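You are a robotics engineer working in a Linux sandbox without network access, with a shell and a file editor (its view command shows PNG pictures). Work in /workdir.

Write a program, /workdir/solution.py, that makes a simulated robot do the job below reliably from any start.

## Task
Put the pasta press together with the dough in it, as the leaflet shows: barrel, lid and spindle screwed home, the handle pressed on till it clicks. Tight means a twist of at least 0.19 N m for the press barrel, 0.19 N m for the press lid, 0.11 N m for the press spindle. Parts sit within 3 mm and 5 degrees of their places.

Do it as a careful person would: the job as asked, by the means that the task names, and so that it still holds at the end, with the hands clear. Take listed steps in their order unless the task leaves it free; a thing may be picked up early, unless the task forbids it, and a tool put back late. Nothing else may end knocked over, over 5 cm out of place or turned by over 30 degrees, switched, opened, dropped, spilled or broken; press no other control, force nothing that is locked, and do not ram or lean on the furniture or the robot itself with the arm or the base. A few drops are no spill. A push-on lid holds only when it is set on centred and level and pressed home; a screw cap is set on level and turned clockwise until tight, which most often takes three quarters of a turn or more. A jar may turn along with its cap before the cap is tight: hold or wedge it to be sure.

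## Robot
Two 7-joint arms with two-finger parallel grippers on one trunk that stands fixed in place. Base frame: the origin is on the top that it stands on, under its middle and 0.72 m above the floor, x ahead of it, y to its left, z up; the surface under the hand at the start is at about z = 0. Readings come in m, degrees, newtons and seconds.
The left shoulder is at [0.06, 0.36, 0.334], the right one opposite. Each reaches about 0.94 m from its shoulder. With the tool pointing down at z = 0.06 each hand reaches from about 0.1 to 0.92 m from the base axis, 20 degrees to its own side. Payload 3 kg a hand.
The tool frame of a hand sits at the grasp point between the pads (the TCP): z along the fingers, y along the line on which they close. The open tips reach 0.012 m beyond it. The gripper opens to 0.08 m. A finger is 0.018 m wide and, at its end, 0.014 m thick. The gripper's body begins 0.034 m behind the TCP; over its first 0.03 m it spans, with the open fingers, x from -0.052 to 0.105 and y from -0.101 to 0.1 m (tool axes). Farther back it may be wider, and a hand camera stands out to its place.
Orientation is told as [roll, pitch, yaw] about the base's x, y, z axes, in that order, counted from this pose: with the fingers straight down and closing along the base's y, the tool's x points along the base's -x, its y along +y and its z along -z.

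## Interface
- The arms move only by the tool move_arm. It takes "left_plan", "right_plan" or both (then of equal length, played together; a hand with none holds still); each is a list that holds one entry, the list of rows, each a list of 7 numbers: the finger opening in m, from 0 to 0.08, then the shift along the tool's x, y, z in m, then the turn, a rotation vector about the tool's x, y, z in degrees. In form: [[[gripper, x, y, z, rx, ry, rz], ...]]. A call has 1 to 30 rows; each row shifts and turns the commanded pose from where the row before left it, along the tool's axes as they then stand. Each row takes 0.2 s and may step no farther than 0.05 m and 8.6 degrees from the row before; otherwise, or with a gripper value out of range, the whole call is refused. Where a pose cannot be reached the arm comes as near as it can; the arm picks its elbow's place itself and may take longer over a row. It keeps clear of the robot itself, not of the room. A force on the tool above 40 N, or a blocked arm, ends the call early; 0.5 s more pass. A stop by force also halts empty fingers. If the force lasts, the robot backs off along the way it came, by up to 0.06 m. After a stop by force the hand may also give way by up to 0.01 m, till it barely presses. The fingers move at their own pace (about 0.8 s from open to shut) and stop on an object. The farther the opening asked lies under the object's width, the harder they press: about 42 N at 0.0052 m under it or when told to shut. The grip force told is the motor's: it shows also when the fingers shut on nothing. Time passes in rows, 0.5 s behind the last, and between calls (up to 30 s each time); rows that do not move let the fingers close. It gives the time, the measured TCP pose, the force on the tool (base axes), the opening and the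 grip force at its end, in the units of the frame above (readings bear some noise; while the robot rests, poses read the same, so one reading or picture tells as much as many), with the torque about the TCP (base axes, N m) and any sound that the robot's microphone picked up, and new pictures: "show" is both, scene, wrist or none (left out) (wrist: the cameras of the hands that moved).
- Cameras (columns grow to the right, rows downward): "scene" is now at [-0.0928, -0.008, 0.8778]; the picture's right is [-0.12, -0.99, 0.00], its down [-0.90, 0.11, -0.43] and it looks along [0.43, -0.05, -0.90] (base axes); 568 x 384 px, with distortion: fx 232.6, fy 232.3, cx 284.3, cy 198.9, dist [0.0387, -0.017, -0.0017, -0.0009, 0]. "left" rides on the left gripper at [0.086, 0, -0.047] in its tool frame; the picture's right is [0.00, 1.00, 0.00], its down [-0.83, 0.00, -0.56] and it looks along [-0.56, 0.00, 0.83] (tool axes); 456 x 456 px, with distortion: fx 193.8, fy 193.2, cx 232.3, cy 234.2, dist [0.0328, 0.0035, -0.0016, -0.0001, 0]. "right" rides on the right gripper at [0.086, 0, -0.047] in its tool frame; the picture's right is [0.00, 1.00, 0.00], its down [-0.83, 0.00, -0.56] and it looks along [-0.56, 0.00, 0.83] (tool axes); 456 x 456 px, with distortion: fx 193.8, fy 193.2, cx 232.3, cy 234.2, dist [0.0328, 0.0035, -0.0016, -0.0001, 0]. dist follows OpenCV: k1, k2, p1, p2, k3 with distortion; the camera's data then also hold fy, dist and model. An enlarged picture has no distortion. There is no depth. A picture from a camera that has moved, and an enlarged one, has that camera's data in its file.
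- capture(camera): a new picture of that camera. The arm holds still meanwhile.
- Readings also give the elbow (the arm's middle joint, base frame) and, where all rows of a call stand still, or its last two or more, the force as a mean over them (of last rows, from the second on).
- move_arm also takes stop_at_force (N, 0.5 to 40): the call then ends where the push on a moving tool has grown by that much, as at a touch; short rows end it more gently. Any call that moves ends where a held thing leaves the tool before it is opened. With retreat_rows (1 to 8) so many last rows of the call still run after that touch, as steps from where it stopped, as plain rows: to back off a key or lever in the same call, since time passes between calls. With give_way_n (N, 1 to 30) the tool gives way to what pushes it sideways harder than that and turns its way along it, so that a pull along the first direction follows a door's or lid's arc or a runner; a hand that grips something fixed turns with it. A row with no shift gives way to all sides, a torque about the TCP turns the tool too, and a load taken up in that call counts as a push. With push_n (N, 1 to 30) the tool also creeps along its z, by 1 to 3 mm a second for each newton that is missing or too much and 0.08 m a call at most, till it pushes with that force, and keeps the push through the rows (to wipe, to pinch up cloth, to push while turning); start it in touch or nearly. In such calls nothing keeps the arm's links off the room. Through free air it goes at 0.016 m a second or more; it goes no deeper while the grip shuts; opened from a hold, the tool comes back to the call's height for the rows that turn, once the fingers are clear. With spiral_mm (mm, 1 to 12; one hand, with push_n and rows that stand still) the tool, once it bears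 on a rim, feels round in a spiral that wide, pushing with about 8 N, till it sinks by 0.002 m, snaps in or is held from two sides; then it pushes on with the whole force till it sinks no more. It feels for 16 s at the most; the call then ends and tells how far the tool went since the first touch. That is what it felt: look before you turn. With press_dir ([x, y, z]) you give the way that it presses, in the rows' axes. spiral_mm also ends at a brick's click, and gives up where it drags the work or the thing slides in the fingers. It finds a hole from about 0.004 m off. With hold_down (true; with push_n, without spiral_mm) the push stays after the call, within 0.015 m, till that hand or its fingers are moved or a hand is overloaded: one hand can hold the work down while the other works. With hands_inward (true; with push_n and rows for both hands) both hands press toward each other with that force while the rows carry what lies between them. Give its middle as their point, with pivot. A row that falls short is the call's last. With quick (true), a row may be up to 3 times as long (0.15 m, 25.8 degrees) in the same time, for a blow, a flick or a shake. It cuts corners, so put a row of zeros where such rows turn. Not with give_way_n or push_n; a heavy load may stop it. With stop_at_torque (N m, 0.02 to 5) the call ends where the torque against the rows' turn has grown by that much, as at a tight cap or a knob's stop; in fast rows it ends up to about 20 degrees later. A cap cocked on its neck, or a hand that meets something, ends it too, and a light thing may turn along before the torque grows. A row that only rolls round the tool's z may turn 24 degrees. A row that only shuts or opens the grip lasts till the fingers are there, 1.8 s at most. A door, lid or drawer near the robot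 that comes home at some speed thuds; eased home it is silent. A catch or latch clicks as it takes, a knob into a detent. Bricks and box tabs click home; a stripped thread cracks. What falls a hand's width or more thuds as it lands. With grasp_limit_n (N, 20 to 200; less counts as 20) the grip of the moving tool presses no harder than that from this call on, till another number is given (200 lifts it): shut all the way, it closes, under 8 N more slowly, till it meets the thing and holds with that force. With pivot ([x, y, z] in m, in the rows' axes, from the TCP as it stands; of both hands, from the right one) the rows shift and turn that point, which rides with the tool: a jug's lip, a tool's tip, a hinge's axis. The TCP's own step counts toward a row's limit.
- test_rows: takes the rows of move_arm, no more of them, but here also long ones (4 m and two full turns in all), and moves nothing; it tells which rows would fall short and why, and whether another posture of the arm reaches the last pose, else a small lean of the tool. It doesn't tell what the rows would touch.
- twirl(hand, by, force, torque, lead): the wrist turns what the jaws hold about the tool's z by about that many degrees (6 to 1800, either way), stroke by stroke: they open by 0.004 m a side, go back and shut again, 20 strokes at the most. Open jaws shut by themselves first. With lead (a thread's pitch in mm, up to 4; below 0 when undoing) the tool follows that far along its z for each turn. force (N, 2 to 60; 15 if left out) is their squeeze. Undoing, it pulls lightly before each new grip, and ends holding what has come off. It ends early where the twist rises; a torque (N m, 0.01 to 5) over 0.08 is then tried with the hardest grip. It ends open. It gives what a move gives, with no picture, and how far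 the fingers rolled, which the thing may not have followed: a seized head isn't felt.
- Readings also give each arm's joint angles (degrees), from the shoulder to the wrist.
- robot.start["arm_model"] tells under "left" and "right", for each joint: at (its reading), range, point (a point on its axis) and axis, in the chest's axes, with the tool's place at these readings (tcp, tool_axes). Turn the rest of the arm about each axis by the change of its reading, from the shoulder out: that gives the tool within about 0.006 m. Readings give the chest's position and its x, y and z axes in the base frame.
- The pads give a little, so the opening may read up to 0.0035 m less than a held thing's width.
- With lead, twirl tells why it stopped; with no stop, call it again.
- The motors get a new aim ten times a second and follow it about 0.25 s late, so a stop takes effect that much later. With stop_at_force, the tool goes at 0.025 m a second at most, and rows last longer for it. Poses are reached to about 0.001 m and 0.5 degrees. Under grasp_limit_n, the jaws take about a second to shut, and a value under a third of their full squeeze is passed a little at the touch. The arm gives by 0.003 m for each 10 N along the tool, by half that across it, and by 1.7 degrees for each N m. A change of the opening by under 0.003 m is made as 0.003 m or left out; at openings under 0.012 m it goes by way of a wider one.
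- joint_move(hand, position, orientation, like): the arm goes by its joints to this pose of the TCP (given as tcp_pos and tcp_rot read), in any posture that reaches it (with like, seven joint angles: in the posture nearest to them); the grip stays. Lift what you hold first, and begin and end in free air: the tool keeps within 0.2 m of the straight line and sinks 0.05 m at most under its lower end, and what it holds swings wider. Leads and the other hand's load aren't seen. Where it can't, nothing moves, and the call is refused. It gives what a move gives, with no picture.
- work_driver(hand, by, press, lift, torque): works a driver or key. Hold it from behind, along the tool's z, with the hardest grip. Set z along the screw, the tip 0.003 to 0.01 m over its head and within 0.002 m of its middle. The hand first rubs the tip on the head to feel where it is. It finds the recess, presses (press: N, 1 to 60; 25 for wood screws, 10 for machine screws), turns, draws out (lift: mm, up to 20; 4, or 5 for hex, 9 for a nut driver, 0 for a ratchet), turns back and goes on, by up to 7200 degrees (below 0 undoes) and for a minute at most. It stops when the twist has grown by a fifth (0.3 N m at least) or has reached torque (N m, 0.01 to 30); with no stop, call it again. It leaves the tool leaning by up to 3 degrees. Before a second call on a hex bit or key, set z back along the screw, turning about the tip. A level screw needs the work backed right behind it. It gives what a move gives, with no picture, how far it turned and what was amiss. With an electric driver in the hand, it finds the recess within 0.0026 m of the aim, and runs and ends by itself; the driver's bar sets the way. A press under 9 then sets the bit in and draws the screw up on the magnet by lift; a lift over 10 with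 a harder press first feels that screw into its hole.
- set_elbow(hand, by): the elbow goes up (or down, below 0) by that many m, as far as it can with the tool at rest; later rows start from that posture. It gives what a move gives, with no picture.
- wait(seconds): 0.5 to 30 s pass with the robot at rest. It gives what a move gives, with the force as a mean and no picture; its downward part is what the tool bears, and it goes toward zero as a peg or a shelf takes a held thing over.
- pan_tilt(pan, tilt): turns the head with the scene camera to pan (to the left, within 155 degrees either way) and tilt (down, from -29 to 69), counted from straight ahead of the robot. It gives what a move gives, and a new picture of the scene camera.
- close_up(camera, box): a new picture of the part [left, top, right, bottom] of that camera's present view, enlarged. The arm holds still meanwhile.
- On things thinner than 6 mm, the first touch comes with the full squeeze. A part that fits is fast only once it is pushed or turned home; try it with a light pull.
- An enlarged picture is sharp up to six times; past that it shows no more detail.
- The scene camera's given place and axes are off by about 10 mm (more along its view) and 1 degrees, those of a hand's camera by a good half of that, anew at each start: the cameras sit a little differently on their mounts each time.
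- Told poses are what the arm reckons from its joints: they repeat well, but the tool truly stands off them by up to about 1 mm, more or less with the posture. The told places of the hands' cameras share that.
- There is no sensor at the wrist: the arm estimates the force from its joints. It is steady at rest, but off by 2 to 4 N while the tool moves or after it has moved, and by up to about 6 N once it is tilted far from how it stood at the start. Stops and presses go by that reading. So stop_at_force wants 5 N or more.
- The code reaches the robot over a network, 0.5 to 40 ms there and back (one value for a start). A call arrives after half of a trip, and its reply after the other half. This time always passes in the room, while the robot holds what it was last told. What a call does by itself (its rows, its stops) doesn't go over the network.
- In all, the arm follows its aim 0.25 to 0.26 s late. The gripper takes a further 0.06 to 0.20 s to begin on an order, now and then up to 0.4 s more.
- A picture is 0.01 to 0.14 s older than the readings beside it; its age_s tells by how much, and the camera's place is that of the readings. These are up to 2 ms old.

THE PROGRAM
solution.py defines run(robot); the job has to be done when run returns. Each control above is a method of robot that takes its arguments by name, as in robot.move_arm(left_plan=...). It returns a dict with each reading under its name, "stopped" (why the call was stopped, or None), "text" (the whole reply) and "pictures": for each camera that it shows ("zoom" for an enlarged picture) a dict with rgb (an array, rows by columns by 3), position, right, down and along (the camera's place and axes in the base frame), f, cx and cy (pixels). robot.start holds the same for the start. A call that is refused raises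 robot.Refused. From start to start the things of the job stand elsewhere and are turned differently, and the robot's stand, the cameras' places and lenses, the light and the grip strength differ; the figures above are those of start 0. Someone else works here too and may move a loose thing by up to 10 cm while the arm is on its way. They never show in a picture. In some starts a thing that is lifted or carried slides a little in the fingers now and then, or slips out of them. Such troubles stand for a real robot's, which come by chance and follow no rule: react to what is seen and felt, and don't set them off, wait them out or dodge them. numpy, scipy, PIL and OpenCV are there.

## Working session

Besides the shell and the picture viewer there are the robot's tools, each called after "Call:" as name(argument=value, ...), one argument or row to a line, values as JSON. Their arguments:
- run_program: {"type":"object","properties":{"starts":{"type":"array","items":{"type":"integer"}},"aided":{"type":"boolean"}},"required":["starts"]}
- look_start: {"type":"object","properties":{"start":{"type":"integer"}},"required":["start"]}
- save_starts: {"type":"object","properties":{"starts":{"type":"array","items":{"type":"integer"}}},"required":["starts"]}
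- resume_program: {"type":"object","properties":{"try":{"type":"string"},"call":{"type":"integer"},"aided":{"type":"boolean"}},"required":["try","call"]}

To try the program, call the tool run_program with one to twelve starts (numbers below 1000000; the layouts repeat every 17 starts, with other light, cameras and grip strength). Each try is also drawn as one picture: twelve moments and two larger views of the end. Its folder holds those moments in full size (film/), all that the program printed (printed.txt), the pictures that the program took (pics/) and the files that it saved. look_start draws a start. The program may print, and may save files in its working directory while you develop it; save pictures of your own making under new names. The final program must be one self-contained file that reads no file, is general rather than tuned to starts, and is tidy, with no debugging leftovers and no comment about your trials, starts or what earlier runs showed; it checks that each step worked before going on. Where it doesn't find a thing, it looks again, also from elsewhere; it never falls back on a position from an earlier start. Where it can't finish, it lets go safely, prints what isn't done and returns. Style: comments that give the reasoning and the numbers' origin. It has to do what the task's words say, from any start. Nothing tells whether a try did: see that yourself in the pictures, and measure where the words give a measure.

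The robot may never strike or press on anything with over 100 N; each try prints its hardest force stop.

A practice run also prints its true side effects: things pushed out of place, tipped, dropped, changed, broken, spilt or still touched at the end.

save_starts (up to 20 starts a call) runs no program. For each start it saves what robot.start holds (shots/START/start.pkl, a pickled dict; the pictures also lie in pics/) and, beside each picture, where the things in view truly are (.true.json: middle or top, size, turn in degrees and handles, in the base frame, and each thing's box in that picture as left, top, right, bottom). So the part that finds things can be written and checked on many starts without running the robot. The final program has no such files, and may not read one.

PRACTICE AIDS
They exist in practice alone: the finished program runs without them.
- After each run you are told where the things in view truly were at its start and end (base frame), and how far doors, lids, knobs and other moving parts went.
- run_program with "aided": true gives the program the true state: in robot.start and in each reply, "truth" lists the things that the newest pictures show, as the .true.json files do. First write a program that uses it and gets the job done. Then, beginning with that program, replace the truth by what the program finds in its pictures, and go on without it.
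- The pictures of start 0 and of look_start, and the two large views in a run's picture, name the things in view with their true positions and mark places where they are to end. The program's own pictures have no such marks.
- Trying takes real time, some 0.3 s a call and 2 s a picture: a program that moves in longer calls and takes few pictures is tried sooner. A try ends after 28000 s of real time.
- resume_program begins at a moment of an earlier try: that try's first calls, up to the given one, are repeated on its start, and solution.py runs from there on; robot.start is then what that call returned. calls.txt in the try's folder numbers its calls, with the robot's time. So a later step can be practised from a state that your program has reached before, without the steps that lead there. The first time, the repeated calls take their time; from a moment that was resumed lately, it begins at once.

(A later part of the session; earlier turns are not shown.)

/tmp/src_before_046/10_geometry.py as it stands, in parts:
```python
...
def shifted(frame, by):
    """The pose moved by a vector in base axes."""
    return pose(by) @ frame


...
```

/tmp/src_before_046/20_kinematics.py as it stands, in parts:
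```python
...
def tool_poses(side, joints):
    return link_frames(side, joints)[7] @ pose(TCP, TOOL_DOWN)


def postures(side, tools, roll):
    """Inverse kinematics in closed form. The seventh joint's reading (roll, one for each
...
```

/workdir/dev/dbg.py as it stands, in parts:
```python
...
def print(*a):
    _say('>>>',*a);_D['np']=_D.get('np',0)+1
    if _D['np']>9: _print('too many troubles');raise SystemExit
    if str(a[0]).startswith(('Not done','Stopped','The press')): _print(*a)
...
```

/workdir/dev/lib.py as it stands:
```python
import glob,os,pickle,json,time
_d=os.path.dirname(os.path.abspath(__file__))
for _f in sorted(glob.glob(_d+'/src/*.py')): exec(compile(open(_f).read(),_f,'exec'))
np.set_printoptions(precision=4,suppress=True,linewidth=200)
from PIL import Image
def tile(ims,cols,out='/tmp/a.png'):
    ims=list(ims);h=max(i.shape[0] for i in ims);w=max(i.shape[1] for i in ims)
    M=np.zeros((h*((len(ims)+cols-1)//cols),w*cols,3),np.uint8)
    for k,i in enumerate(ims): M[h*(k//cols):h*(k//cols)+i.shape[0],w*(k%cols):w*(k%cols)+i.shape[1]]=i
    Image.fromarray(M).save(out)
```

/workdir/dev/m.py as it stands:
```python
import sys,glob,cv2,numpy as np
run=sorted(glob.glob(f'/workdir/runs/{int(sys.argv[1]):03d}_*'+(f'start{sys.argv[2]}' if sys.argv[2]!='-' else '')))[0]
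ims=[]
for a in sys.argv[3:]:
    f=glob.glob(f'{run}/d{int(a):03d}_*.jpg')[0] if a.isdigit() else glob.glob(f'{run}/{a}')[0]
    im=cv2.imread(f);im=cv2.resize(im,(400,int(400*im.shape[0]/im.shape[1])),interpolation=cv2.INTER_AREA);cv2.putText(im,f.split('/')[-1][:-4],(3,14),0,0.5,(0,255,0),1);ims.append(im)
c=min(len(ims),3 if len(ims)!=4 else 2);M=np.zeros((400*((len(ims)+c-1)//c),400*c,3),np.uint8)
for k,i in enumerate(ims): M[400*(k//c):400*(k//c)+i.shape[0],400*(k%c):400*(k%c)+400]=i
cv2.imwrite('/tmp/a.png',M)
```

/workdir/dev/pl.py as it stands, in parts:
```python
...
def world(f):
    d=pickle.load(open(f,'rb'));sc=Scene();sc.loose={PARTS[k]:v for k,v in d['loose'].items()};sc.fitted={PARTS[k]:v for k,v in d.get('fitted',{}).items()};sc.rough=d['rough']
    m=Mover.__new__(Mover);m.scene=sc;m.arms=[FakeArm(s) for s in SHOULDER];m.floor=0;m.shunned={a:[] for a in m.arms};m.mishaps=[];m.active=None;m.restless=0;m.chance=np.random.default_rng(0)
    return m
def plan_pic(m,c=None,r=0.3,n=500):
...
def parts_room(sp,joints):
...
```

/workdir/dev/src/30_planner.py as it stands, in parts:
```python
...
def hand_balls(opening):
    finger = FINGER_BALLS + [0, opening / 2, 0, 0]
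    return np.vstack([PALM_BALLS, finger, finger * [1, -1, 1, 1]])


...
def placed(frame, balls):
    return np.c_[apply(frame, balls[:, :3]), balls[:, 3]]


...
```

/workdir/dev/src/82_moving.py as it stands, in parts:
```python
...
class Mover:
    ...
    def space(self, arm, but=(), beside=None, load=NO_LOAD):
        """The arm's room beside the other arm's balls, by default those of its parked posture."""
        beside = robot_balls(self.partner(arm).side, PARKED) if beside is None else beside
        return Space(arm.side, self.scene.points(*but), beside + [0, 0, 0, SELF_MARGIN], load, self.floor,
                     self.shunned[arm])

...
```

```bash
cd /workdir/dev; grep -n "SCREWED spindle" ../runs/047_start5108/log.txt; awk '/SCREWED spindle/{f=1} f' ../runs/047_start5108/log.txt | cut -c1-200 | head -120
```

```text
161:[974 c280] SCREWED spindle 4.094444444444445
[974 c280] SCREWED spindle 4.094444444444445
[978 c281]   d086_hole_handle w 0.72 at [ 0.1882 -0.1822  0.018 ] tilt 179.2 yaw 2 
[978 c281]     hole sign [-0.  1.  0.] 0.21
[978 c281]     hole sign [-0. -0.  1.] 0.08
[978 c282] FIRST handle merit -1.36 left hold p[-1.5  0.  13.7] tilt -20.0 w22 q [  44.   32.   27.  120.    8.   39. -116.] seat None  
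[985 c283]   d087_locate_handle w 0.70 at [ 0.1882 -0.1829 -0.0007] tilt 0.5 yaw 2 
[992 c283]   d088_locate_handle w 0.68 at [ 0.1879 -0.1827 -0.0005] tilt 0.5 yaw 2 
[997 c283]   grip handle asked 0.0 open 0.0218 N 30.4
[999 c283]     move_arm {} z 0.0553 F [-1.2, 0.1, -3.5] Tz -0.01 w 0.0 grip 24.2 stopped in row 5 (left hand): the held thing left the tool; the commanded pose is now the measured one
[999 c283] >>> handle: the handle has slipped out of the fingers
[1018 c301] vantage (0.32, -0.2) {'handle': 0.74}
[1018 c301]     handle [ 0.1825 -0.1819  0.0092] tilt 180 
[1047 c303]   d089_hole_handle w 0.73 at [ 0.1877 -0.1784 -0.0005] tilt 2.3 yaw 1 
[1047 c303]     hole sign [-0.  0.  1.] 0.05
[1047 c303]     hole sign [-0.  1. -0.] 0.21
[1047 c304] FIRST handle merit -1.46 left hold p[-1.5  0.  13.7] tilt -20.0 w22 q [  42.   32.   29.  120.    6.   39. -116.] seat None  
[1054 c305]   d090_locate_handle w 0.69 at [ 0.1871 -0.1796  0.0181] tilt 179.5 yaw 1 
[1060 c305]   d091_locate_handle w 0.67 at [ 0.1872 -0.1796 -0.0004] tilt 0.5 yaw 1 
[1065 c305]   grip handle asked 0.0 open 0.0218 N 31.1
[1066 c305]   d092_hand_handle w 0.61 at [ 0.1863 -0.1791  0.0396] tilt 0.4 yaw -179  hold p[-1.8 -0.  16.6] tilt -20.0 w22 open 0.0218 grip 31.1
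[1066 c306] NEXT handle merit -0.88 left hold p[-1.8 -0.  16.6] tilt -20.0 w22 q [  51.    8.    0.   98.   11.   90. -146.] seat 0.2878 [ 0.359  -0.0838] 
[1068 c306]     joint_move {'hand': 'left'} z 0.5417 F [-2.4, 9.9, 27.9] Tz -0.05 w 0.0 grip 24.5 heard: thud | stopped (left hand): the held thing left the tool; the commanded pose is now the measure
[1068 c306] >>> handle: the handle has slipped out of the fingers
[1083 c325] vantage (0.32, -0.2) {'handle': 0.74}
[1083 c325]     handle [ 0.4088 -0.2404  0.0091] tilt 0 
[1110 c327]   d093_hole_handle w 0.66 at [ 0.4112 -0.2387 -0.0038] tilt 1.5 yaw 155 
[1110 c327]     hole sign [ 0. -0.  1.] 0.58
[1110 c327]     hole sign [0.4 0.9 0. ] 0.13
[1118 c328]   d094_hole_handle w 0.67 at [ 0.412  -0.2389  0.0181] tilt 179.0 yaw 156 
[1118 c328]     hole sign [-0.4 -0.9  0. ] 0.12
[1118 c328]     hole sign [0. 0. 1.] 0.95
[1118 c746] FIRST handle merit -7.06 left hold p[38. -0.  5.] tilt 0.0 w17 q [ 66.  51. -11.  81.  11.  49.  28.] seat None  
[1160 c747]   d095_locate_handle w 0.72 at [ 0.4125 -0.2377 -0.0004] tilt 0.2 yaw 156 
[1163 c747]   d096_locate_handle w 0.68 at [ 0.4128 -0.2375  0.0186] tilt 178.4 yaw 156 
[1171 c747]   grip handle asked 0.0 open 0.0163 N 30.9
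[1172 c747]   d097_hand_handle w 0.73 at [ 0.4131 -0.2379  0.0581] tilt 179.5 yaw -25  hold p[36.8  0.2  4.7] tilt -179.4 w17 open 0.0163 grip 31.2
[1172 c752] NEXT handle merit -5.09 left hold p[36.8  0.2  4.7] tilt -179.4 w17 q [ 48.  14.  -3. 120. 125.  60. -53.] seat None  HANDOVER hold p[ 0.  0. 14.] tilt 0.0 w22
[1179 c753]     joint_move {'hand': 'left'} z 0.3277 F [-0.2, -0.3, 3.4] Tz 0.01 w 0.0 grip 24.8 stopped (left hand): the held thing left the tool; the commanded pose is now the measured one
[1179 c753] >>> handle: the handle has slipped out of the fingers
[1195 c773] vantage (0.32, -0.2) {'handle': 0.69}
[1195 c773]     handle [ 0.5725 -0.5113  0.0105] tilt 90 
[1218 c774]   d098_hole_handle w 0.66 at [ 0.5733 -0.5184  0.0094] tilt 90.9 yaw 165 
[1218 c774]     hole sign [0. 0. 1.] 0.06
[1218 c774]     hole sign [ 0.3  1.  -0. ] 0.03
[1226 c776]   d099_hole_handle w 0.50 at [ 0.5755 -0.514   0.0019] tilt 1.9 yaw 163 
[1226 c776]     hole sign [-0.3 -1.   0. ] 0.87
[1226 c776]     hole sign [-0.  0.  1.] 0.34
[1226 c866] FIRST handle merit -7.40 right hold p[-38.   -4.5   9.5] tilt 0.0 w17 q [-16.  18.  -0. 138.   0.  24.  -2.] seat None  
[1262 c867]   d100_locate_handle w 0.67 at [ 0.5786 -0.5007  0.0082] tilt 88.3 yaw 165 
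[1269 c867]   d101_locate_handle w 0.60 at [ 0.574  -0.5189  0.009 ] tilt 88.9 yaw 165 
[1277 c867]   grip handle asked 0.0 open 0.0163 N 31.3
[1278 c867]   d102_hand_handle w 0.62 at [ 0.5738 -0.519   0.0488] tilt 89.4 yaw -16  hold p[-37.7  -3.9   9.5] tilt -90.2 w17 open 0.0163 grip 31.1
[1278 c873] NEXT handle merit -6.12 right hold p[-37.7  -3.9   9.5] tilt -90.2 w17 q [-25.  40.  86. 123.   0.  24.  37.] seat None  HANDOVER hold p[-1.5  0.  13.7] tilt -20.0 w22
[1294 c874]   d103_hand_handle w 0.55 at [0.4202 0.1944 0.3327] tilt 43.8 yaw 14  hold p[-38.   -4.2   9.4] tilt -91.7 w17 open 0.0163 grip 30.7
[1310 c874]   grip handle asked 0.0 open 0.0222 N 31.1
[1312 c874]   d104_hand_handle w 0.59 at [0.4217 0.1943 0.3327] tilt 43.9 yaw -165  hold p[-1.3 -0.1 12.8] tilt -20.3 w22 open 0.0218 grip 30.9
[1312 c874] NEXT handle merit -1.19 left hold p[-1.3 -0.1 12.8] tilt -20.3 w22 q [  46.    8.    5.   99.   11.   90. -146.] seat 0.2878 [ 0.359  -0.0838] 
[1331 c880]   d105_hand_handle w 0.56 at [ 0.3692 -0.0867  0.3705] tilt 0.9 yaw 165  hold p[-1.5 -0.2 13.4] tilt -20.8 w22 open 0.0218 grip 31.6
[1331 c881]   d106_aim_square w 0.33 at [ 0.3596 -0.0844  0.1922] tilt 0.0 yaw 65 
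[1337 c881]   d107_hand_handle w 0.63 at [ 0.3604 -0.0854  0.3104] tilt 0.4 yaw 155  hold p[-1.5 -0.5 13.8] tilt -21.4 w22 open 0.0218 grip 30.8
[1337 c882]   d108_aim_square w 0.54 at [ 0.3603 -0.0843  0.1933] tilt 0.0 yaw 63 
[1340 c882]   d109_hand_handle w 0.62 at [ 0.3599 -0.0838  0.2917] tilt 0.6 yaw 153  hold p[-1.5 -0.5 13.8] tilt -21.4 w22 open 0.0218 grip 31.0
[1342 c882]     move_arm {'stop_at_force': 6} z 0.2983 F [-1.0, -0.2, -2.4] Tz 0.04 w 0.0218 grip 30.7 stopped in row 7 (left hand): touch; 's line, as far along as the tool got
[1344 c882]     move_arm {'stop_at_force': 6} z 0.2903 F [-1.2, 1.3, -0.7] Tz 0.07 w 0.0218 grip 31.3 stopped in row 6 (left hand): touch; 's line, as far along as the tool got
[1346 c882]     move_arm {'stop_at_force': 6} z 0.2902 F [-0.9, 0.4, -1.8] Tz 0.08 w 0.0218 grip 30.9 stopped in row 2 (left hand): touch; 's line, as far along as the tool got
[1346 c882]   lowered [-0.  -0.6  0.1] F [-0.9  0.4 -1.8]
[1348 c882]     move_arm {'stop_at_force': 10} z 0.2902 F [-0.8, 1.2, -1.9] Tz 0.1 w 0.0218 grip 31.2 stopped in row 6 (left hand): touch; 's line, as far along as the tool got
[1350 c882]     move_arm {'stop_at_force': 16} z 0.2901 F [-1.7, 0.9, -0.8] Tz 0.01 w 0.0218 grip 30.7 stopped in row 9 (left hand): touch; 's line, as far along as the tool got
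[1353 c882]     move_arm {'stop_at_force': 22} z 0.29 F [-1.5, -0.1, 0.0] Tz -0.17 w 0.0218 grip 30.5 stopped in row 12 (left hand): touch; 's line, as far along as the tool got
[1356 c882]     move_arm {'stop_at_force': 28} z 0.2901 F [-2.1, -0.5, -0.2] Tz -0.13 w 0.0218 grip 30.5 stopped in row 14 (left hand): touch; 's line, as far along as the tool got
[1360 c882] >>> handle: it does not click
[1362 c882] NEXT handle merit -0.96 left hold p[-1.5 -0.5 13.8] tilt -21.4 w22 q [  36.    9.   15.   98.   10.   91. -146.] seat 0.2878 [ 0.3603 -0.0843] 
[1363 c882]   d110_hand_handle w 0.60 at [ 0.3712 -0.0864  0.3708] tilt 0.3 yaw 165  hold p[-1.4 -0.3 13.5] tilt -21.2 w22 open 0.0218 grip 31.2
[1363 c884]   d111_aim_square w 0.34 at [ 0.3598 -0.0843  0.1921] tilt 0.0 yaw 64 
[1368 c884]   d112_hand_handle w 0.62 at [ 0.3601 -0.0844  0.3107] tilt 0.1 yaw 154  hold p[-1.1 -0.5 13.7] tilt -21.4 w22 open 0.0218 grip 30.6
[1368 c884]   d113_aim_square w 0.54 at [ 0.3597 -0.0845  0.1934] tilt 0.0 yaw 61 
[1371 c884]   d114_hand_handle w 0.61 at [ 0.3596 -0.0847  0.2923] tilt 0.1 yaw 151  hold p[-1.4 -0.5 13.6] tilt -21.4 w22 open 0.0218 grip 31.2
[1374 c884]     move_arm {'stop_at_force': 6} z 0.2903 F [-2.0, 0.4, 0.4] Tz 0.03 w 0.0218 grip 31.2 stopped in row 10 (left hand): touch; 's line, as far along as the tool got
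[1375 c884]     move_arm {'stop_at_force': 6} z 0.2904 F [-1.0, 0.0, 0.4] Tz 0.0 w 0.0218 grip 30.8 stopped in row 2 (left hand): touch; 's line, as far along as the tool got
[1375 c884]   lowered [ 0.4 -0.4  0.4] F [-1.   0.   0.4]
[1377 c884]     move_arm {'stop_at_force': 10} z 0.2902 F [-0.9, 0.7, -0.1] Tz 0.14 w 0.0218 grip 31.6 stopped in row 7 (left hand): touch; 's line, as far along as the tool got
[1380 c884]     move_arm {'stop_at_force': 16} z 0.2902 F [-2.4, 1.4, 0.3] Tz 0.15 w 0.0218 grip 31.3 stopped in row 9 (left hand): touch; 's line, as far along as the tool got
[1383 c885]     move_arm {'stop_at_force': 22} z 0.2901 F [-2.6, 1.3, 0.2] Tz -0.11 w 0.0218 grip 31.1 stopped in row 13 (left hand): touch; 's line, as far along as the tool got
[1386 c885]     move_arm {'stop_at_force': 28} z 0.2901 F [-1.6, 0.6, 0.8] Tz 0.02 w 0.0218 grip 30.8 stopped in row 14 (left hand): touch; 's line, as far along as the tool got
[1390 c885] >>> handle: it does not click
[1392 c885]     move_arm {'stop_at_force': 12} z 0.2963 F [-0.4, -0.8, -2.0] Tz 0.01 w 0.0218 grip 30.6 stopped in row 6 (left hand): touch; 's line, as far along as the tool got
[1392 c885] NEXT handle merit -1.18 left hold p[-1.4 -0.5 13.6] tilt -21.4 w22 q [ 43. -16.  11. 134.  15.  42. -32.] seat 0.2878 [ 0.3597 -0.0845] 
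[1397 c885]   d115_hand_handle w 0.59 at [ 0.3565 -0.0737  0.3706] tilt 0.5 yaw -75  hold p[-1.4 -0.6 13.7] tilt -21.9 w22 open 0.0218 grip 31.1
[1397 c887]   d116_aim_square w 0.39 at [ 0.3601 -0.0848  0.1923] tilt 0.0 yaw 56 
[1401 c887]   d117_hand_handle w 0.60 at [ 0.3603 -0.0843  0.311 ] tilt 0.7 yaw -34  hold p[-1.4 -0.7 13.9] tilt -22.1 w22 open 0.0218 grip 31.2
[1401 c887]   d118_aim_square w 0.44 at [ 0.3602 -0.0847  0.1929] tilt 0.0 yaw 61 
[1405 c887]   d119_hand_handle w 0.60 at [ 0.3603 -0.0846  0.2916] tilt 0.2 yaw -29  hold p[-1.4 -0.6 14. ] tilt -22.2 w22 open 0.0218 grip 31.1
[1407 c887]     move_arm {'stop_at_force': 6} z 0.2985 F [0.0, -1.3, -0.6] Tz -0.14 w 0.0218 grip 31.2 stopped in row 6 (left hand): touch; 's line, as far along as the tool got
[1408 c887]     move_arm {'stop_at_force': 6} z 0.2987 F [-0.2, -0.7, 0.6] Tz 0.0 w 0.0218 grip 31.4 stopped in row 3 (left hand): touch; 's line, as far along as the tool got
[1412 c887]     move_arm {'push_n': 8, 'spiral_mm': 3, 'press_dir': [0.37622426313936563, -0.0016170967012775345, 0.9265272196883909]} z 0.29 F [-0.7, -0.4, -0.6] Tz 0.09 w 0.0218 grip 31.0 the left t
[1412 c887]   lowered [-0.3  0.3  0.2] F [-0.7 -0.4 -0.8]
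[1414 c887]     move_arm {'stop_at_force': 10} z 0.29 F [-0.6, -0.7, -1.1] Tz 0.02 w 0.0218 grip 30.6 stopped in row 6 (left hand): touch; 's line, as far along as the tool got
[1416 c887]     move_arm {'stop_at_force': 16} z 0.29 F [0.0, 0.4, -2.7] Tz 0.06 w 0.0218 grip 31.6 stopped in row 9 (left hand): touch; 's line, as far along as the tool got
[1419 c887]     move_arm {'stop_at_force': 22} z 0.29 F [0.3, 0.4, 0.9] Tz 0.0 w 0.0218 grip 31.4 stopped in row 12 (left hand): touch; 's line, as far along as the tool got
[1423 c887]     move_arm {'stop_at_force': 28} z 0.29 F [0.7, 0.9, 1.4] Tz 0.03 w 0.0218 grip 31.6 stopped in row 14 (left hand): touch; 's line, as far along as the tool got
[1426 c887] >>> handle: it does not click
[1428 c889] NEXT handle merit -4.34 left hold p[-1.4 -0.6 14. ] tilt -22.2 w22 q [ 34.  35.  40. 127.   1.  27. -98.] seat 0.0 [ 0.15 -0.18] 
[1437 c890]   d120_hand_handle w 0.63 at [ 0.1605 -0.1774  0.0524] tilt 0.2 yaw -165  hold p[-1.4 -0.5 13.9] tilt -22.3 w22 open 0.0218 grip 30.6
[1444 c890]     move_arm {'stop_at_force': 6} z 0.0148 F [0.2, 0.2, 0.2] Tz -0.12 w 0.0218 grip 31.0 stopped in row 14 (left hand): touch; 's line, as far along as the tool got
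[1445 c890]     move_arm {'stop_at_force': 6} z 0.0148 F [0.6, 0.3, -0.7] Tz -0.11 w 0.0218 grip 31.1 stopped in row 2 (left hand): touch; 's line, as far along as the tool got
[1445 c890]   lowered [ 0.3 -0.1  0.9] F [ 0.6  0.3 -0.7]
[1454 c892]   d121_hole_handle w 0.72 at [ 0.1503 -0.1794  0.0183] tilt 176.2 yaw -164 
[1454 c892]     hole sign [ 0.  -0.1  1. ] 0.08
[1454 c892]     hole sign [-0.3  1.   0.1] 0.12
[1454 c893] FIRST handle merit -1.87 left hold p[ 1.5  0.  13.7] tilt 20.0 w22 q [ 42.  29.  31. 127.  11.  29.  76.] seat None  
[1461 c895]   d122_locate_handle w 0.71 at [ 0.1491 -0.1795 -0.0005] tilt 0.1 yaw -164 
[1465 c895]   d123_locate_handle w 0.66 at [ 0.1491 -0.1793 -0.0009] tilt 1.0 yaw -164 
[1470 c895]   grip handle asked 0.0 open 0.0218 N 31.1
[1471 c895]   d124_hand_handle w 0.67 at [ 0.1507 -0.1789  0.0381] tilt 0.3 yaw 16  hold p[-0.2 -0.1 17.4] tilt 20.3 w22 open 0.0218 grip 30.6
[1471 c895] NEXT handle merit -0.90 left hold p[-0.2 -0.1 17.4] tilt 20.3 w22 q [ 62.   1. -15. 112.  15.  82.  43.] seat 0.2878 [ 0.3602 -0.0847] 
[1475 c895]   d125_hand_handle w 0.58 at [ 0.3713 -0.0492  0.3414] tilt 0.6 yaw -0  hold p[ 0.1 -0.  16.9] tilt 20.8 w22 open 0.0218 grip 31.0
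[1475 c896]   d126_aim_square w 0.56 at [ 0.3598 -0.0843  0.1927] tilt 0.0 yaw 62 
[1479 c896]   d127_hand_handle w 0.59 at [ 0.3596 -0.0851  0.3109] tilt 0.2 yaw -28  hold p[-0.1 -0.1 17.1] tilt 20.3 w22 open 0.0218 grip 31.2
[1483 c896]   d128_hand_handle w 0.62 at [ 0.3597 -0.0842  0.2911] tilt 0.3 yaw -28  hold p[-0.2 -0.2 17.1] tilt 20.3 w22 open 0.0218 grip 31.0
[1485 c896]     move_arm {'stop_at_force': 6} z 0.3014 F [0.6, -0.6, -1.9] Tz -0.11 w 0.0218 grip 31.5 stopped in row 6 (left hand): touch; 's line, as far along as the tool got
```

```bash
cd /workdir/dev; awk '/SCREWED spindle/{f=1} f' ../runs/047_start5108/log.txt | cut -c1-260 | tail -n +121; for d in ../runs/04[167]_start*; do echo -n "${d##*/} "; awk '/SCREWED spindle/{f=1} f' $d/log.txt | grep "heard: [^t]\|heard: t[^h]" | sed "s/.*move_arm//" | cut -c1-140 | tr '\n' ';'; awk '/SCREWED spindle/{f=1} f' $d/log.txt | grep "hand_handle" | tail -1 | sed 's/.*hold//' | cut -c1-50; done
```

```text
[1486 c896]     move_arm {'stop_at_force': 6} z 0.2931 F [-1.8, 1.1, 0.2] Tz -0.04 w 0.0218 grip 30.7 stopped in row 6 (left hand): touch; 's line, as far along as the tool got
[1488 c896]     move_arm {'stop_at_force': 6} z 0.2926 F [-0.3, 0.0, 0.9] Tz -0.11 w 0.0218 grip 30.9 stopped in row 2 (left hand): touch; 's line, as far along as the tool got
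[1488 c896]   lowered [ 0.5 -0.4 -0.2] F [-0.3  0.   0.9]
[1496 c902]   d129_hand_handle w 0.63 at [ 0.1599 -0.1799  0.0494] tilt 0.5 yaw -0  hold p[ 0.7 -0.1 20.4] tilt 20.0 w22 open 0.0218 grip 31.4
[1503 c902]     move_arm {'stop_at_force': 6} z 0.0197 F [-0.4, 1.0, -1.7] Tz 0.21 w 0.0218 grip 31.0 stopped in row 14 (left hand): touch; 's line, as far along as the tool got
[1504 c902]     move_arm {'stop_at_force': 6} z 0.0197 F [-1.0, 0.3, -0.9] Tz 0.2 w 0.0218 grip 31.1 stopped in row 2 (left hand): touch; 's line, as far along as the tool got
[1504 c902]   lowered [-0.5 -0.8 -0.4] F [-1.   0.3 -0.9]
[1517 c905] END ['handle']
[1517 c905] >>> Not done: handle
041_start1700  {'stop_at_force': 28} z 0.291 F [-1.7, -1.4, 4.0] Tz -0.08 w 0.0218 grip 39.7 heard: snap | stopped in row 15 (right hand): touch; 's line,; p[-1.1 -0.2 15.7] tilt 1.7 w22 open 0.0218 grip 4
041_start1701 041_start1702  {'stop_at_force': 16} z 0.2914 F [2.4, -1.3, -0.4] Tz -0.17 w 0.0219 grip 31.4 heard: snap | stopped in row 12 (left hand): touch; 's line,; p[-1.1 -0.1 16.2] tilt -20.0 w22 open 0.0217 grip
041_start1703  {'stop_at_force': 22} z 0.2906 F [2.4, -2.4, 1.2] Tz 0.08 w 0.0215 grip 36.1 heard: snap | stopped in row 13 (left hand): touch; 's line, a; p[ 0.2  0.1 15.6] tilt 0.5 w22 open 0.0215 grip 3
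041_start1704  {'stop_at_force': 22} z 0.2899 F [-1.3, 0.8, 2.0] Tz 0.07 w 0.0216 grip 31.2 heard: snap | stopped in row 11 (left hand): touch; 's line, a; p[ 0.2  0.2 14.4] tilt 0.4 w22 open 0.0216 grip 3
041_start1707  {'stop_at_force': 16} z 0.2901 F [-2.9, 1.7, 2.2] Tz 0.02 w 0.022 grip 34.8 heard: snap | stopped in row 10 (right hand): touch; 's line, a; p[ 0.4 -0.  14. ] tilt 0.5 w22 open 0.022 grip 35
041_start1708  {'stop_at_force': 10} z 0.2916 F [0.3, 2.1, 3.7] Tz 0.13 w 0.0219 grip 44.6 heard: snap | stopped in row 7 (left hand): touch; 's line, as ; p[ 1.7  0.1 16.5] tilt 20.4 w22 open 0.0219 grip 
041_start1709  p[ 1.   0.1 12.7] tilt -0.5 w22 open 0.019 grip 3
041_start1710  {'stop_at_force': 10} z 0.2898 F [1.3, -0.2, 0.4] Tz -0.02 w 0.0217 grip 41.3 heard: snap | stopped in row 6 (right hand): touch; 's line, ; p[-0.5  0.1 14.1] tilt 0.3 w22 open 0.0217 grip 4
041_start1711  {'stop_at_force': 10} z 0.2897 F [-0.4, 4.2, 0.7] Tz 0.07 w 0.0216 grip 28.1 heard: snap | stopped in row 7 (right hand): touch; 's line, a; p[-1.   0.2 15. ] tilt 1.1 w22 open 0.0216 grip 2
041_start1712 041_start1715  {'stop_at_force': 16} z 0.2924 F [1.4, 2.0, 0.3] Tz -0.03 w 0.0219 grip 36.4 heard: snap | stopped in row 10 (left hand): touch; 's line, a; p[-1.9 -0.  16.2] tilt -19.9 w22 open 0.0219 grip
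046_start3400  {'stop_at_force': 22} z 0.2913 F [0.0, 1.2, 0.5] Tz -0.01 w 0.022 grip 34.0 heard: snap | stopped in row 14 (left hand): touch; 's line, as; p[-1.7  0.2 15.3] tilt -19.9 w22 open 0.022 grip 
046_start3401  {'stop_at_force': 22} z 0.2923 F [-1.9, -0.1, 4.2] Tz 0.0 w 0.0218 grip 37.1 heard: snap | stopped in row 13 (left hand): touch; 's line, a; p[-1.1  0.3 16.4] tilt -20.1 w22 open 0.0218 grip
046_start3403  {'stop_at_force': 22} z 0.2901 F [0.1, -0.9, 1.3] Tz 0.01 w 0.0216 grip 38.1 heard: snap | stopped in row 13 (left hand): touch; 's line, a; p[-0.5  0.2 14.4] tilt 1.3 w22 open 0.0216 grip 3
046_start3404  {'stop_at_force': 16} z 0.2903 F [-0.5, 1.7, 2.4] Tz -0.18 w 0.0218 grip 42.6 heard: snap | stopped in row 10 (left hand): touch; 's line, ; p[-0.3 -0.  14.2] tilt -0.1 w22 open 0.0218 grip 
046_start3405  {'stop_at_force': 16} z 0.2895 F [-0.4, -0.2, -0.9] Tz 0.15 w 0.0221 grip 37.3 heard: snap | stopped in row 10 (left hand): touch; 's line,; p[ 0.2  0.2 13.9] tilt 0.3 w22 open 0.0221 grip 3
046_start3406  {'stop_at_force': 16} z 0.2895 F [-0.6, 1.8, 1.3] Tz 0.06 w 0.0221 grip 44.4 heard: snap | stopped in row 10 (right hand): touch; 's line, ; p[-0.1  0.1 13.8] tilt 0.2 w22 open 0.0221 grip 4
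046_start3407  {'stop_at_force': 10} z 0.2891 F [0.1, -0.9, 0.7] Tz 0.14 w 0.022 grip 33.9 heard: snap | stopped in row 8 (right hand): touch; 's line, as; p[ 0.   0.  13.9] tilt 0.3 w22 open 0.022 grip 34
046_start3409  {'stop_at_force': 16} z 0.2919 F [-2.2, -0.6, -1.5] Tz -0.02 w 0.0218 grip 37.8 heard: snap | stops so far: 1, the hardest at 40 N | stoppe; p[ 1.6  0.  16.4] tilt 19.9 w22 open 0.0218 grip 
046_start3412 046_start3413  {'stop_at_force': 16} z 0.2893 F [0.6, -0.3, 0.0] Tz 0.12 w 0.0221 grip 32.9 heard: snap | stopped in row 10 (left hand): touch; 's line, a; p[ 0.3  0.  13.5] tilt 0.3 w22 open 0.0221 grip 3
046_start3414  {'stop_at_force': 16} z 0.2917 F [-1.2, -1.1, -2.3] Tz 0.01 w 0.022 grip 31.4 heard: snap | hardest press of base, trunk or arm so far: 46 ; p[ 2.1  0.2 15.9] tilt 20.0 w22 open 0.022 grip 3
046_start3416  {'stop_at_force': 16} z 0.2919 F [1.2, 3.5, 0.1] Tz 0.08 w 0.0219 grip 43.5 heard: snap | stopped in row 10 (left hand): touch; 's line, as; p[ 1.7  0.1 16.4] tilt 20.0 w22 open 0.0219 grip 
047_start5101  {'stop_at_force': 16} z 0.2895 F [-1.4, 2.0, -1.4] Tz -0.16 w 0.022 grip 38.3 heard: snap | stopped in row 9 (left hand): touch; 's line, a; p[ 0.7  0.1 13.4] tilt 0.4 w22 open 0.022 grip 38
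047_start5102  {'stop_at_force': 16} z 0.292 F [1.5, -0.4, 1.1] Tz -0.09 w 0.0218 grip 32.5 heard: snap | stopped in row 11 (left hand): touch; 's line, a; p[-1.8  0.2 16. ] tilt -19.9 w22 open 0.0218 grip
047_start5106  {'stop_at_force': 28} z 0.2925 F [1.2, 0.0, 0.8] Tz -0.02 w 0.0218 grip 37.1 heard: snap | stops so far: 1, the hardest at 57 N | stopped i; p[ 2.3 -0.2 16.1] tilt 18.8 w22 open 0.0218 grip 
047_start5107  {'stop_at_force': 16} z 0.289 F [0.3, -0.2, 0.9] Tz 0.13 w 0.0221 grip 31.4 heard: snap | stopped in row 11 (right hand): touch; 's line, a; p[-0.5 -0.1 13.2] tilt 1.1 w22 open 0.0221 grip 3
047_start5108  p[ 0.7 -0.1 20.4] tilt 20.0 w22 open 0.0218 grip 
047_start5109  {'stop_at_force': 10} z 0.2911 F [-1.2, -1.9, -0.5] Tz 0.23 w 0.0219 grip 33.9 heard: snap | stops so far: 1, the hardest at 44 N | stopped; p[ 0.4  0.1 16. ] tilt 19.5 w22 open 0.0219 grip 
047_start5110  {'stop_at_force': 22} z 0.29 F [-1.6, -0.4, 0.9] Tz 0.07 w 0.022 grip 33.7 heard: snap | stopped in row 13 (right hand): touch; 's line, as; p[ 0.2  0.1 14.1] tilt -0.3 w22 open 0.022 grip 3
047_start5111  {'stop_at_force': 28} z 0.2901 F [-0.7, -0.5, 2.3] Tz 0.14 w 0.0218 grip 33.0 heard: snap | stopped in row 15 (right hand): touch; 's line,; p[-0.1 -0.1 14.3] tilt 0.3 w22 open 0.0218 grip 3
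047_start5112  {'stop_at_force': 16} z 0.2925 F [3.5, 0.6, -1.7] Tz 0.02 w 0.0217 grip 42.9 heard: snap | stopped in row 10 (left hand): touch; 's line, a; p[-1.6 -0.  16.1] tilt -19.9 w22 open 0.0217 grip
047_start5113  {'stop_at_force': 22} z 0.2903 F [-3.4, -4.6, 2.9] Tz -0.01 w 0.0216 grip 34.3 heard: snap | stopped in row 13 (right hand): touch; 's line; p[ 1.6 -0.  14.8] tilt -0.8 w22 open 0.0218 grip 
047_start5114  {'stop_at_force': 10} z 0.2926 F [-0.4, -0.2, 0.9] Tz 0.14 w 0.0217 grip 37.2 heard: snap | stopped in row 7 (right hand): touch; 's line, ; p[ 2.8  0.3 17.2] tilt 19.7 w22 open 0.0217 grip 
047_start5115  {'stop_at_force': 22} z 0.2923 F [-1.1, 1.0, 2.1] Tz 0.27 w 0.0217 grip 38.4 heard: snap | stopped in row 12 (left hand): touch; 's line, a; p[ 1.5  0.3 16.9] tilt 21.0 w22 open 0.0217 grip 
```

```bash
cd /workdir/dev; W=190 ./seg 047 5106 130 470 60; echo; W=190 ./seg 047 5109 770 900 40
```

```text
ls: cannot access '/workdir/runs/039_start5106': No such file or directory
awk: fatal: cannot open file `/log.txt' for reading: No such file or directory
ls: cannot access '/workdir/runs/039_start5109': No such file or directory
awk: fatal: cannot open file `/log.txt' for reading: No such file or directory
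```

```bash
cd /workdir/dev; W=190 ./seg 47 5106 130 470 60; echo; W=190 ./seg 47 5109 770 900 40
```

```text
[136] die [ 0.1939 -0.3623 0.0081] tilt 0 
[136] spindle [ 0.1684 -0.6264 0.0103] tilt 84 
[136] stand [ 0.4049 -0.5053 0.055 ] tilt 0 
[136] holder [ 0.3594 -0.6313 0.018 ] tilt 0 
[136] barrel [ 0.1895 -0.2784 0.0254] tilt 92 
[136] dough [ 0.404 -0.3786 0.0175] tilt 90 
[136] piston [ 0.2648 -0.5906 0.0131] tilt 0 
[136] handle [ 0.1852 -0.4869 0.0091] tilt 0 
[136] lid [ 0.2799 -0.6702 0.0171] tilt 0 
[136] board [ 0.364 -0.3079 0.005 ] tilt 0 
[136] FIRST die merit -12.07 left DRAG q [-138. -70. -130. 65. -9. 71. -65.] seat None 
[202] REFUSED joint_move [-138. -70. -130. 65. -9. 71. -65.] it found no way there; nothing moved
[204] REFUSED joint_move [-138. -70. -130. 65. -9. 71. -65.] it found no way there; nothing moved
[205] REFUSED joint_move [-138. -70. -130. 65. -9. 71. -65.] it found no way there; nothing moved
[206] REFUSED joint_move [-138. -70. -130. 65. -9. 71. -65.] it found no way there; nothing moved
[226] d001_locate_die w 0.72 at [ 0.1968 -0.3614 -0.0001] tilt 0.1 yaw 0 
[237] {saf: 6} z 0.0347 F [-1.2, 0.4, 2.1] Tz 0.16 w 0.0 grip 28.5  touch
[238] {saf: 6} z 0.0346 F [-0.2, 0.5, 2.5] Tz 0.09 w 0.0 grip 29.0  touch
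[246] FIRST die merit -4.74 left hold p[ 1.7 0. 15.6] tilt 25.0 w38 q [ 34. 75. 58. 64. -34. 72. 79.] seat None 
[259] d002_locate_die w 0.75 at [ 0.2677 -0.3309 -0.0003] tilt 0.0 yaw 0 
[263] d003_locate_die w 0.74 at [ 0.2678 -0.3309 -0.0005] tilt 0.2 yaw 0 
[268] grip die asked 0.0 open 0.0371 N 36.9
[270] d004_hand_die w 0.77 at [ 0.2675 -0.331 0.0396] tilt 0.2 yaw -0 hold p[ 1.4 0.1 16.9] tilt 25.1 w38 open 0.0371 grip 36.9
[270] NEXT die merit -3.81 left hold p[ 1.4 0.1 16.9] tilt 25.1 w38 q [21. 56. 30. 83. 1. 41. 97.] seat 0.0 [ 0.55 -0.2 ] 
[274] d005_hand_die w 0.78 at [ 0.5555 -0.1895 0.0515] tilt 0.1 yaw 60 hold p[ 1.4 0.1 17. ] tilt 24.9 w38 open 0.0371 grip 37.2
[282] lowered [-0.7 -0.3 -0.5] F [-0.6 -1.4 3.8]
[285] FIRST die merit -1.65 right hold p[ 0. 0. 17.5] tilt 0.0 w38 q [ 16. 20. 2. 134. -1. 26. -41.] seat None 
[299] d006_locate_die w 0.74 at [ 0.5487 -0.2011 -0.0004] tilt 0.3 yaw 60 
[304] d007_locate_die w 0.76 at [ 0.5488 -0.2009 -0.0007] tilt 0.3 yaw 60 
[308] grip die asked 0.0 open 0.0371 N 37.1
[310] d008_hand_die w 0.79 at [ 0.5481 -0.2012 0.0395] tilt 0.2 yaw 60 hold p[ 0. -0. 17.4] tilt 0.1 w38 open 0.0371 grip 37.0
[310] NEXT die merit -1.54 right hold p[ 0. -0. 17.4] tilt 0.1 w38 q [ 51. -59. -79. 154. -66. 67. -74.] seat 0.11 [ 0.4049 -0.5053] 
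[314] d009_hand_die w 0.78 at [ 0.4044 -0.505 0.1651] tilt 0.2 yaw 97 hold p[ 0. -0.1 17.4] tilt -0.1 w38 open 0.0371 grip 36.9
[314] d010_aim_ring w 0.70 at [ 0.4069 -0.5052 -0.0003] tilt 0.0 yaw 7 
[316] d011_hand_die w 0.77 at [ 0.4069 -0.5049 0.1349] tilt 0.2 yaw 97 hold p[ 0. -0.1 17.4] tilt 0.1 w38 open 0.0371 grip 37.4
[316] d012_aim_ring w 0.74 at [ 0.4069 -0.5052 -0.0003] tilt 0.0 yaw 7 
[320] d013_hand_die w 0.72 at [ 0.4069 -0.5052 0.1151] tilt 0.1 yaw 97 hold p[ 0. -0.1 17.4] tilt -0.1 w38 open 0.0371 grip 37.0
[320] d014_aim_ring w 0.73 at [ 0.4068 -0.5056 0.0006] tilt 0.0 yaw 7 
[322] lowered [0.2 0.3 0.7] F [-1. 2.6 1.7]
[325] d015_in_press_die w 0.74 at [ 0.4064 -0.5049 0.1017] tilt 0.4 yaw 7 
[325] FIRST barrel merit -5.12 left hold p[-3.8 0. 5.6] tilt -110.0 w54 q [ 23. 68. 63. 91. -47. 63. -89.] seat None 
[369] d016_locate_barrel w 0.64 at [ 0.2409 -0.2814 0.0277] tilt 92.8 yaw -2 
[373] d017_locate_barrel w 0.56 at [ 0.2408 -0.2814 0.0274] tilt 92.6 yaw -2 
[381] grip barrel asked 0.0 open 0.0542 N 37.3
[382] d018_hand_barrel w 0.38 at [ 0.2388 -0.281 0.0713] tilt 117.4 yaw -3 hold p[-3.1 0.1 5.1] tilt -110.3 w54 open 0.0542 grip 36.8
[382] NEXT barrel merit -3.08 left hold p[-3.1 0.1 5.1] tilt -110.3 w54 q [ 26. 47. 20. 93. 2. 34. -68.] seat 0.0 [ 0.55 -0.2 ] 
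[407] d019_hand_barrel w 0.64 at [ 0.5646 -0.1481 0.0854] tilt 137.7 yaw 75 hold p[-0.7 0.1 1.8] tilt -155.6 w54 open 0.0534 grip 33.6
[409] {} z 0.0516 F [-0.6, 0.2, 2.0] Tz 0.07 w 0.0534 grip 34.0 stops so far: 1, the hardest at 57 N |  the force on the tool passed its limit at 57 N (the readings are from after the stop)
[409] >>> barrel: the left arm was stopped:  the force on the tool passed its limit at 57 N (the readings are from after the stop)
[412] NEXT barrel merit -3.97 left hold p[-0.7 0.1 1.8] tilt -155.6 w54 q [-27. 80. 77. 118. 21. 32. 13.] seat None HANDOVER hold p[-1.4 0. 79.4] tilt -45.0 w47
[436] d020_hand_barrel w 0.66 at [ 0.4276 -0.1576 0.2137] tilt 103.4 yaw 172 hold p[0.2 0. 0.1] tilt -165.1 w54 open 0.0534 grip 33.7
[442] >>> barrel: the barrel has slid in the fingers
[444] NEXT barrel merit -3.83 left hold p[0.2 0. 0.1] tilt -165.1 w54 q [-28. 80. 78. 122. 16. 23. 13.] seat None HANDOVER hold p[-1.4 0. 79.4] tilt -45.0 w47
[468] d021_hand_barrel w 0.66 at [ 0.4294 -0.1556 0.2125] tilt 106.6 yaw 176 hold p[ 0.5 -0.1 -0.2] tilt -165.0 w54 open 0.0534 grip 33.7

[770] d072_hole_handle w 0.72 at [ 0.4788 -0.1312 0.0171] tilt 177.8 yaw 84 
[770] hole sign [-0. -0. 1.] 0.07
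[770] hole sign [ 1. -0.1 0. ] 0.24
[781] d073_hole_handle w 0.72 at [ 0.4803 -0.1306 -0.0009] tilt 1.4 yaw 85 
[781] hole sign [-1. 0.1 0. ] 0.25
[781] hole sign [ 0. -0. 1.] 0.16
[781] FIRST handle merit -6.54 left DRAG q [ 39. 28. 6. 126. -17. 7. -140.] seat None 
[822] d074_locate_handle w 0.74 at [ 0.4806 -0.1313 -0.0004] tilt 0.3 yaw 85 
[833] {saf: 6} z 0.0342 F [-0.1, 0.4, 1.0] Tz -0.18 w 0.0 grip 23.8  touch
[834] {saf: 6} z 0.0341 F [-0.2, 0.1, 0.8] Tz -0.05 w 0.0 grip 23.5  touch
[851] {saf: 20} z 0.034 F [0.0, -1.3, 0.8] Tz 0.0 w 0.0 grip 0.0 stops so far: 1, the hardest at 44 N |  the force on the tool passed its limit at 44 N (the readings are from after the stop)
[855] d075_hole_handle w 0.75 at [ 0.4881 0.0822 -0.0006] tilt 2.7 yaw 93 
[855] hole sign [-0. 0. 1.] -0.02
[855] hole sign [1. 0.1 0. ] 0.22
[863] d076_hole_handle w 0.68 at [0.4877 0.0827 0.0184] tilt 179.2 yaw 93 
[863] hole sign [-1. -0.1 0. ] 0.25
[863] hole sign [ 0. -0. 1.] 0.16
[863] FIRST handle merit -2.30 right hold p[ 1.5 0. 13.7] tilt 20.0 w22 q [ 54. 41. -5. 96. -9. 60. -29.] seat None 
[879] d077_locate_handle w 0.73 at [0.4879 0.0818 0.0187] tilt 179.8 yaw 93 
[879] FIRST handle merit -2.72 right hold p[ 1.5 0. 13.7] tilt 20.0 w22 q [ 54. 40. -5. 99. -13. 57. -35.] seat None 
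[883] d078_locate_handle w 0.74 at [ 0.4878 0.0818 -0.0002] tilt 0.2 yaw 93 
[889] d079_locate_handle w 0.73 at [ 0.4879 0.0819 -0.0001] tilt 1.0 yaw 93 
[896] grip handle asked 0.0 open 0.0219 N 34.3
[898] d080_hand_handle w 0.70 at [0.4877 0.0827 0.0384] tilt 0.2 yaw 93 hold p[-0.3 0.1 16.8] tilt 20.5 w22 open 0.0219 grip 33.6
[898] NEXT handle merit -0.75 right hold p[-0.3 0.1 16.8] tilt 20.5 w22 q [ 54. -27. -2. 140. -16. 81. -41.] seat 0.2878 [ 0.3544 -0.1214] 
```

```bash
cd /workdir/runs/047_start5109; ls | head -8; ls film | head -20; awk '$0 ~ /8[2-5][0-9]\.[0-9] s|t=8[2-5][0-9]| 8[2-5][0-9]\./' calls.txt | cut -c1-200 | head -40; head -3 calls.txt | cut -c1-200; grep -h "passed its limit" log.txt | cut -c1-400
```

```text
calls.txt
d001_locate_die.jpg
d001_locate_die.pkl
d002_locate_die.jpg
d002_locate_die.pkl
d003_hand_die.jpg
d003_hand_die.pkl
d004_hand_die.jpg
00_0s.png
01_23s.png
02_58s.png
03_93s.png
04_123s.png
05_154s.png
06_202s.png
07_324s.png
08_404s.png
09_584s.png
10_766s.png
11_929s.png
415 820.2 s joint_move
416 821.9 s joint_move
417 821.9 s close_up
418 824.4 s move_arm
419 830.9 s move_arm
420 832.9 s move_arm
421 834.1 s move_arm
422 834.9 s move_arm
423 837.0 s move_arm
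424 839.4 s move_arm
425 841.5 s move_arm
426 843.6 s move_arm
427 845.8 s move_arm
428 847.9 s move_arm
429 850.0 s move_arm
430 851.4 s move_arm
431 852.1 s move_arm
432 853.5 s move_arm
433 855.3 s joint_move
434 855.3 s close_up
435 856.2 s close_up
436 858.4 s joint_move
1 0.1 s capture
2 0.1 s capture
3 0.1 s close_up
[851 c166]     move_arm {'stop_at_force': 20} z 0.034 F [0.0, -1.3, 0.8] Tz 0.0 w 0.0 grip 0.0 stops so far: 1, the hardest at 44 N | stopped in row 4 (left hand): the force on the tool passed its limit at 44 N (the readings are from after the stop); the commanded pose is now the measured one
```

```bash
cd /workdir/dev; cat > q.py <<'E'
from pl import *
m=world('/workdir/runs/047_start5109/scene.pkl')
q=np.array([39,28,6,126,-17,7,-140.]);t=tool_poses('left',q)[0];print(t.round(3))
end=shifted(t,np.array([0.007,0.213,-0.07]))
im=plan_pic(m,np.array([0.47,0.05]),0.3,600)
def px(p): return np.c_[300-(p[:,1]-0.05)/0.3*300,300-(p[:,0]-0.47)/0.3*300].astype(int)
B=placed(end,hand_balls(0))
for b in B: cv2.circle(im,tuple(px(b[None])[0].tolist()),int(b[3]*1000),(255,0,0) if b[2]-b[3]<0.06 else (255,200,0),1)
J=postures('left',end[None],np.array([-140.]))[0];print(J.round())
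for r in range(-200,0,10):
    J=postures('left',end[None],np.array([float(r)]))[0];J=J[~np.isnan(J).any(1)]
    if len(J): print(r,J[0].round(), (parts_room(m.space(m.arms[0]),J[:1])[0]*1000).round())
a=cv2.imread('/workdir/runs/047_start5109/film/10_766s.png')[...,::-1]
tile([im,cv2.resize(a,(900,600))[:,150:750]],2)
E
timeout 200 ./py q.py
```

```text
[[ 0.902 -0.365  0.231  0.478]
 [-0.311 -0.92  -0.24  -0.089]
 [ 0.3    0.145 -0.943  0.1  ]
 [ 0.     0.     0.     1.   ]]
[[  nan   nan   nan   nan   nan   nan   nan]
 [  nan   nan   nan   nan   nan   nan   nan]
 [  19.   30.   -1.  144.  -41.  -14. -140.]
 [  nan   nan   nan   nan   nan   nan   nan]]
-200 [   6.   30.   25.  146.   26.  -14. -200.] [ 40. 108. 259. 238. 211. 122. 110.]
-190 [   8.   30.   21.  147.   14.  -13. -190.] [ 40. 108. 251. 231. 204. 120. 113.]
-180 [  10.   29.   17.  147.    3.  -13. -180.] [ 40. 108. 247. 227. 201. 120. 118.]
-170 [  12.   29.   12.  147.   -8.  -13. -170.] [ 40. 108. 249. 224. 197. 120. 124.]
-160 [  15.   29.    8.  146.  -19.  -13. -160.] [ 40. 108. 255. 213. 187. 121. 130.]
-150 [  17.   29.    3.  145.  -30.  -14. -150.] [ 40. 108. 260. 202. 176. 123. 133.]
-140 [  19.   30.   -1.  144.  -41.  -14. -140.] [ 40. 108. 258. 196. 169. 126. 136.]
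-130 [  22.   30.   -5.  142.  -51.  -14. -130.] [ 40. 108. 255. 194. 167. 130. 135.]
-120 [ -64.   95.   71.  140. -119.   66. -120.] [ 40. 108. 314. 150. 130. 134. 133.]
-110 [ -53.   70.   65.  137. -110.   43. -110.] [ 40. 108. 334. 201. 175. 138. 135.]
-100 [ -34.   46.   48.  135. -103.   18. -100.] [ 40. 108. 354. 217. 190. 143. 133.]
-90 [  -8.   34.   22.  132. -101.    1.  -90.] [ 40. 108. 324. 232. 205. 147. 127.]
-80 [   6.   33.    9.  129. -107.   -6.  -80.] [ 40. 108. 296. 250. 223. 152. 121.]
-70 [  10.   33.    5.  127. -115.   -8.  -70.] [ 40. 108. 285. 267. 242. 156. 118.]
-60 [  13.   33.    4.  125. -123.   -9.  -60.] [ 40. 108. 280. 267. 250. 160. 115.]
-50 [  14.   34.    4.  123. -132.  -10.  -50.] [ 40. 108. 278. 266. 250. 163. 114.]
-40 [  14.   34.    5.  121. -141.  -10.  -40.] [ 40. 108. 276. 266. 249. 166. 113.]
-30 [  14.   35.    6.  119. -150.  -10.  -30.] [ 40. 108. 275. 265. 249. 168. 114.]
-20 [  14.   35.    8.  118. -159.  -11.  -20.] [ 40. 108. 274. 265. 249. 169. 116.]
```

View /tmp/a.png

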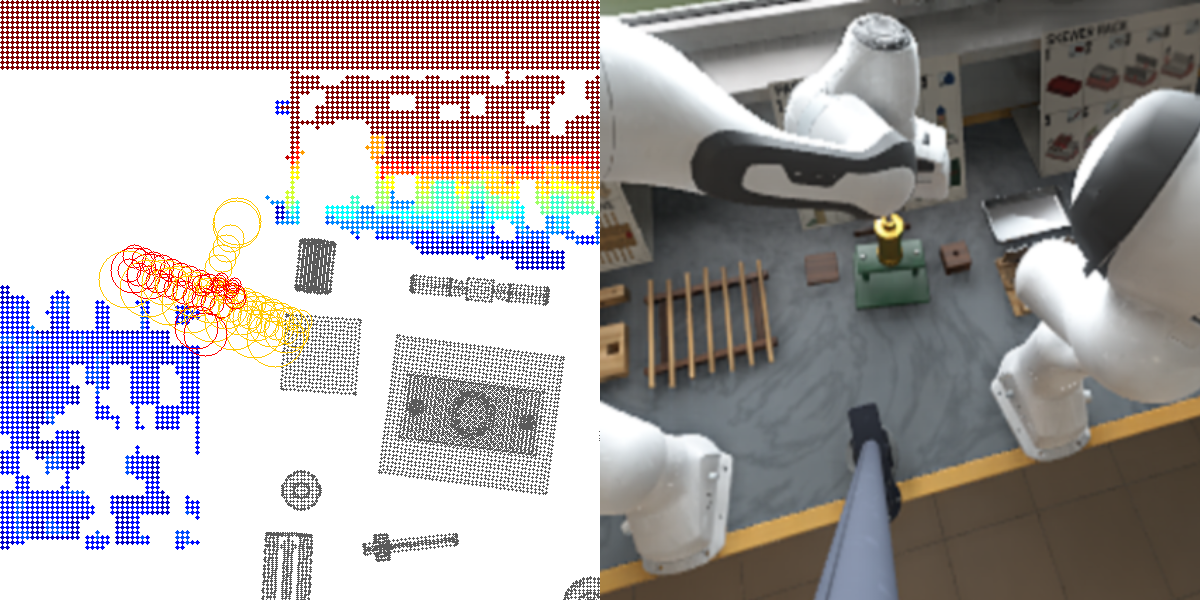

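```bash
cd /workdir/dev; python3 m.py 47 5109 75 76 77 78; ls ../runs/047_start5109/pics | tail -5; ls ../runs/047_start5109/pics | wc -l
```

```text
520_zoom.png
525_zoom.json
525_zoom.png
530_zoom.json
530_zoom.png
268
```

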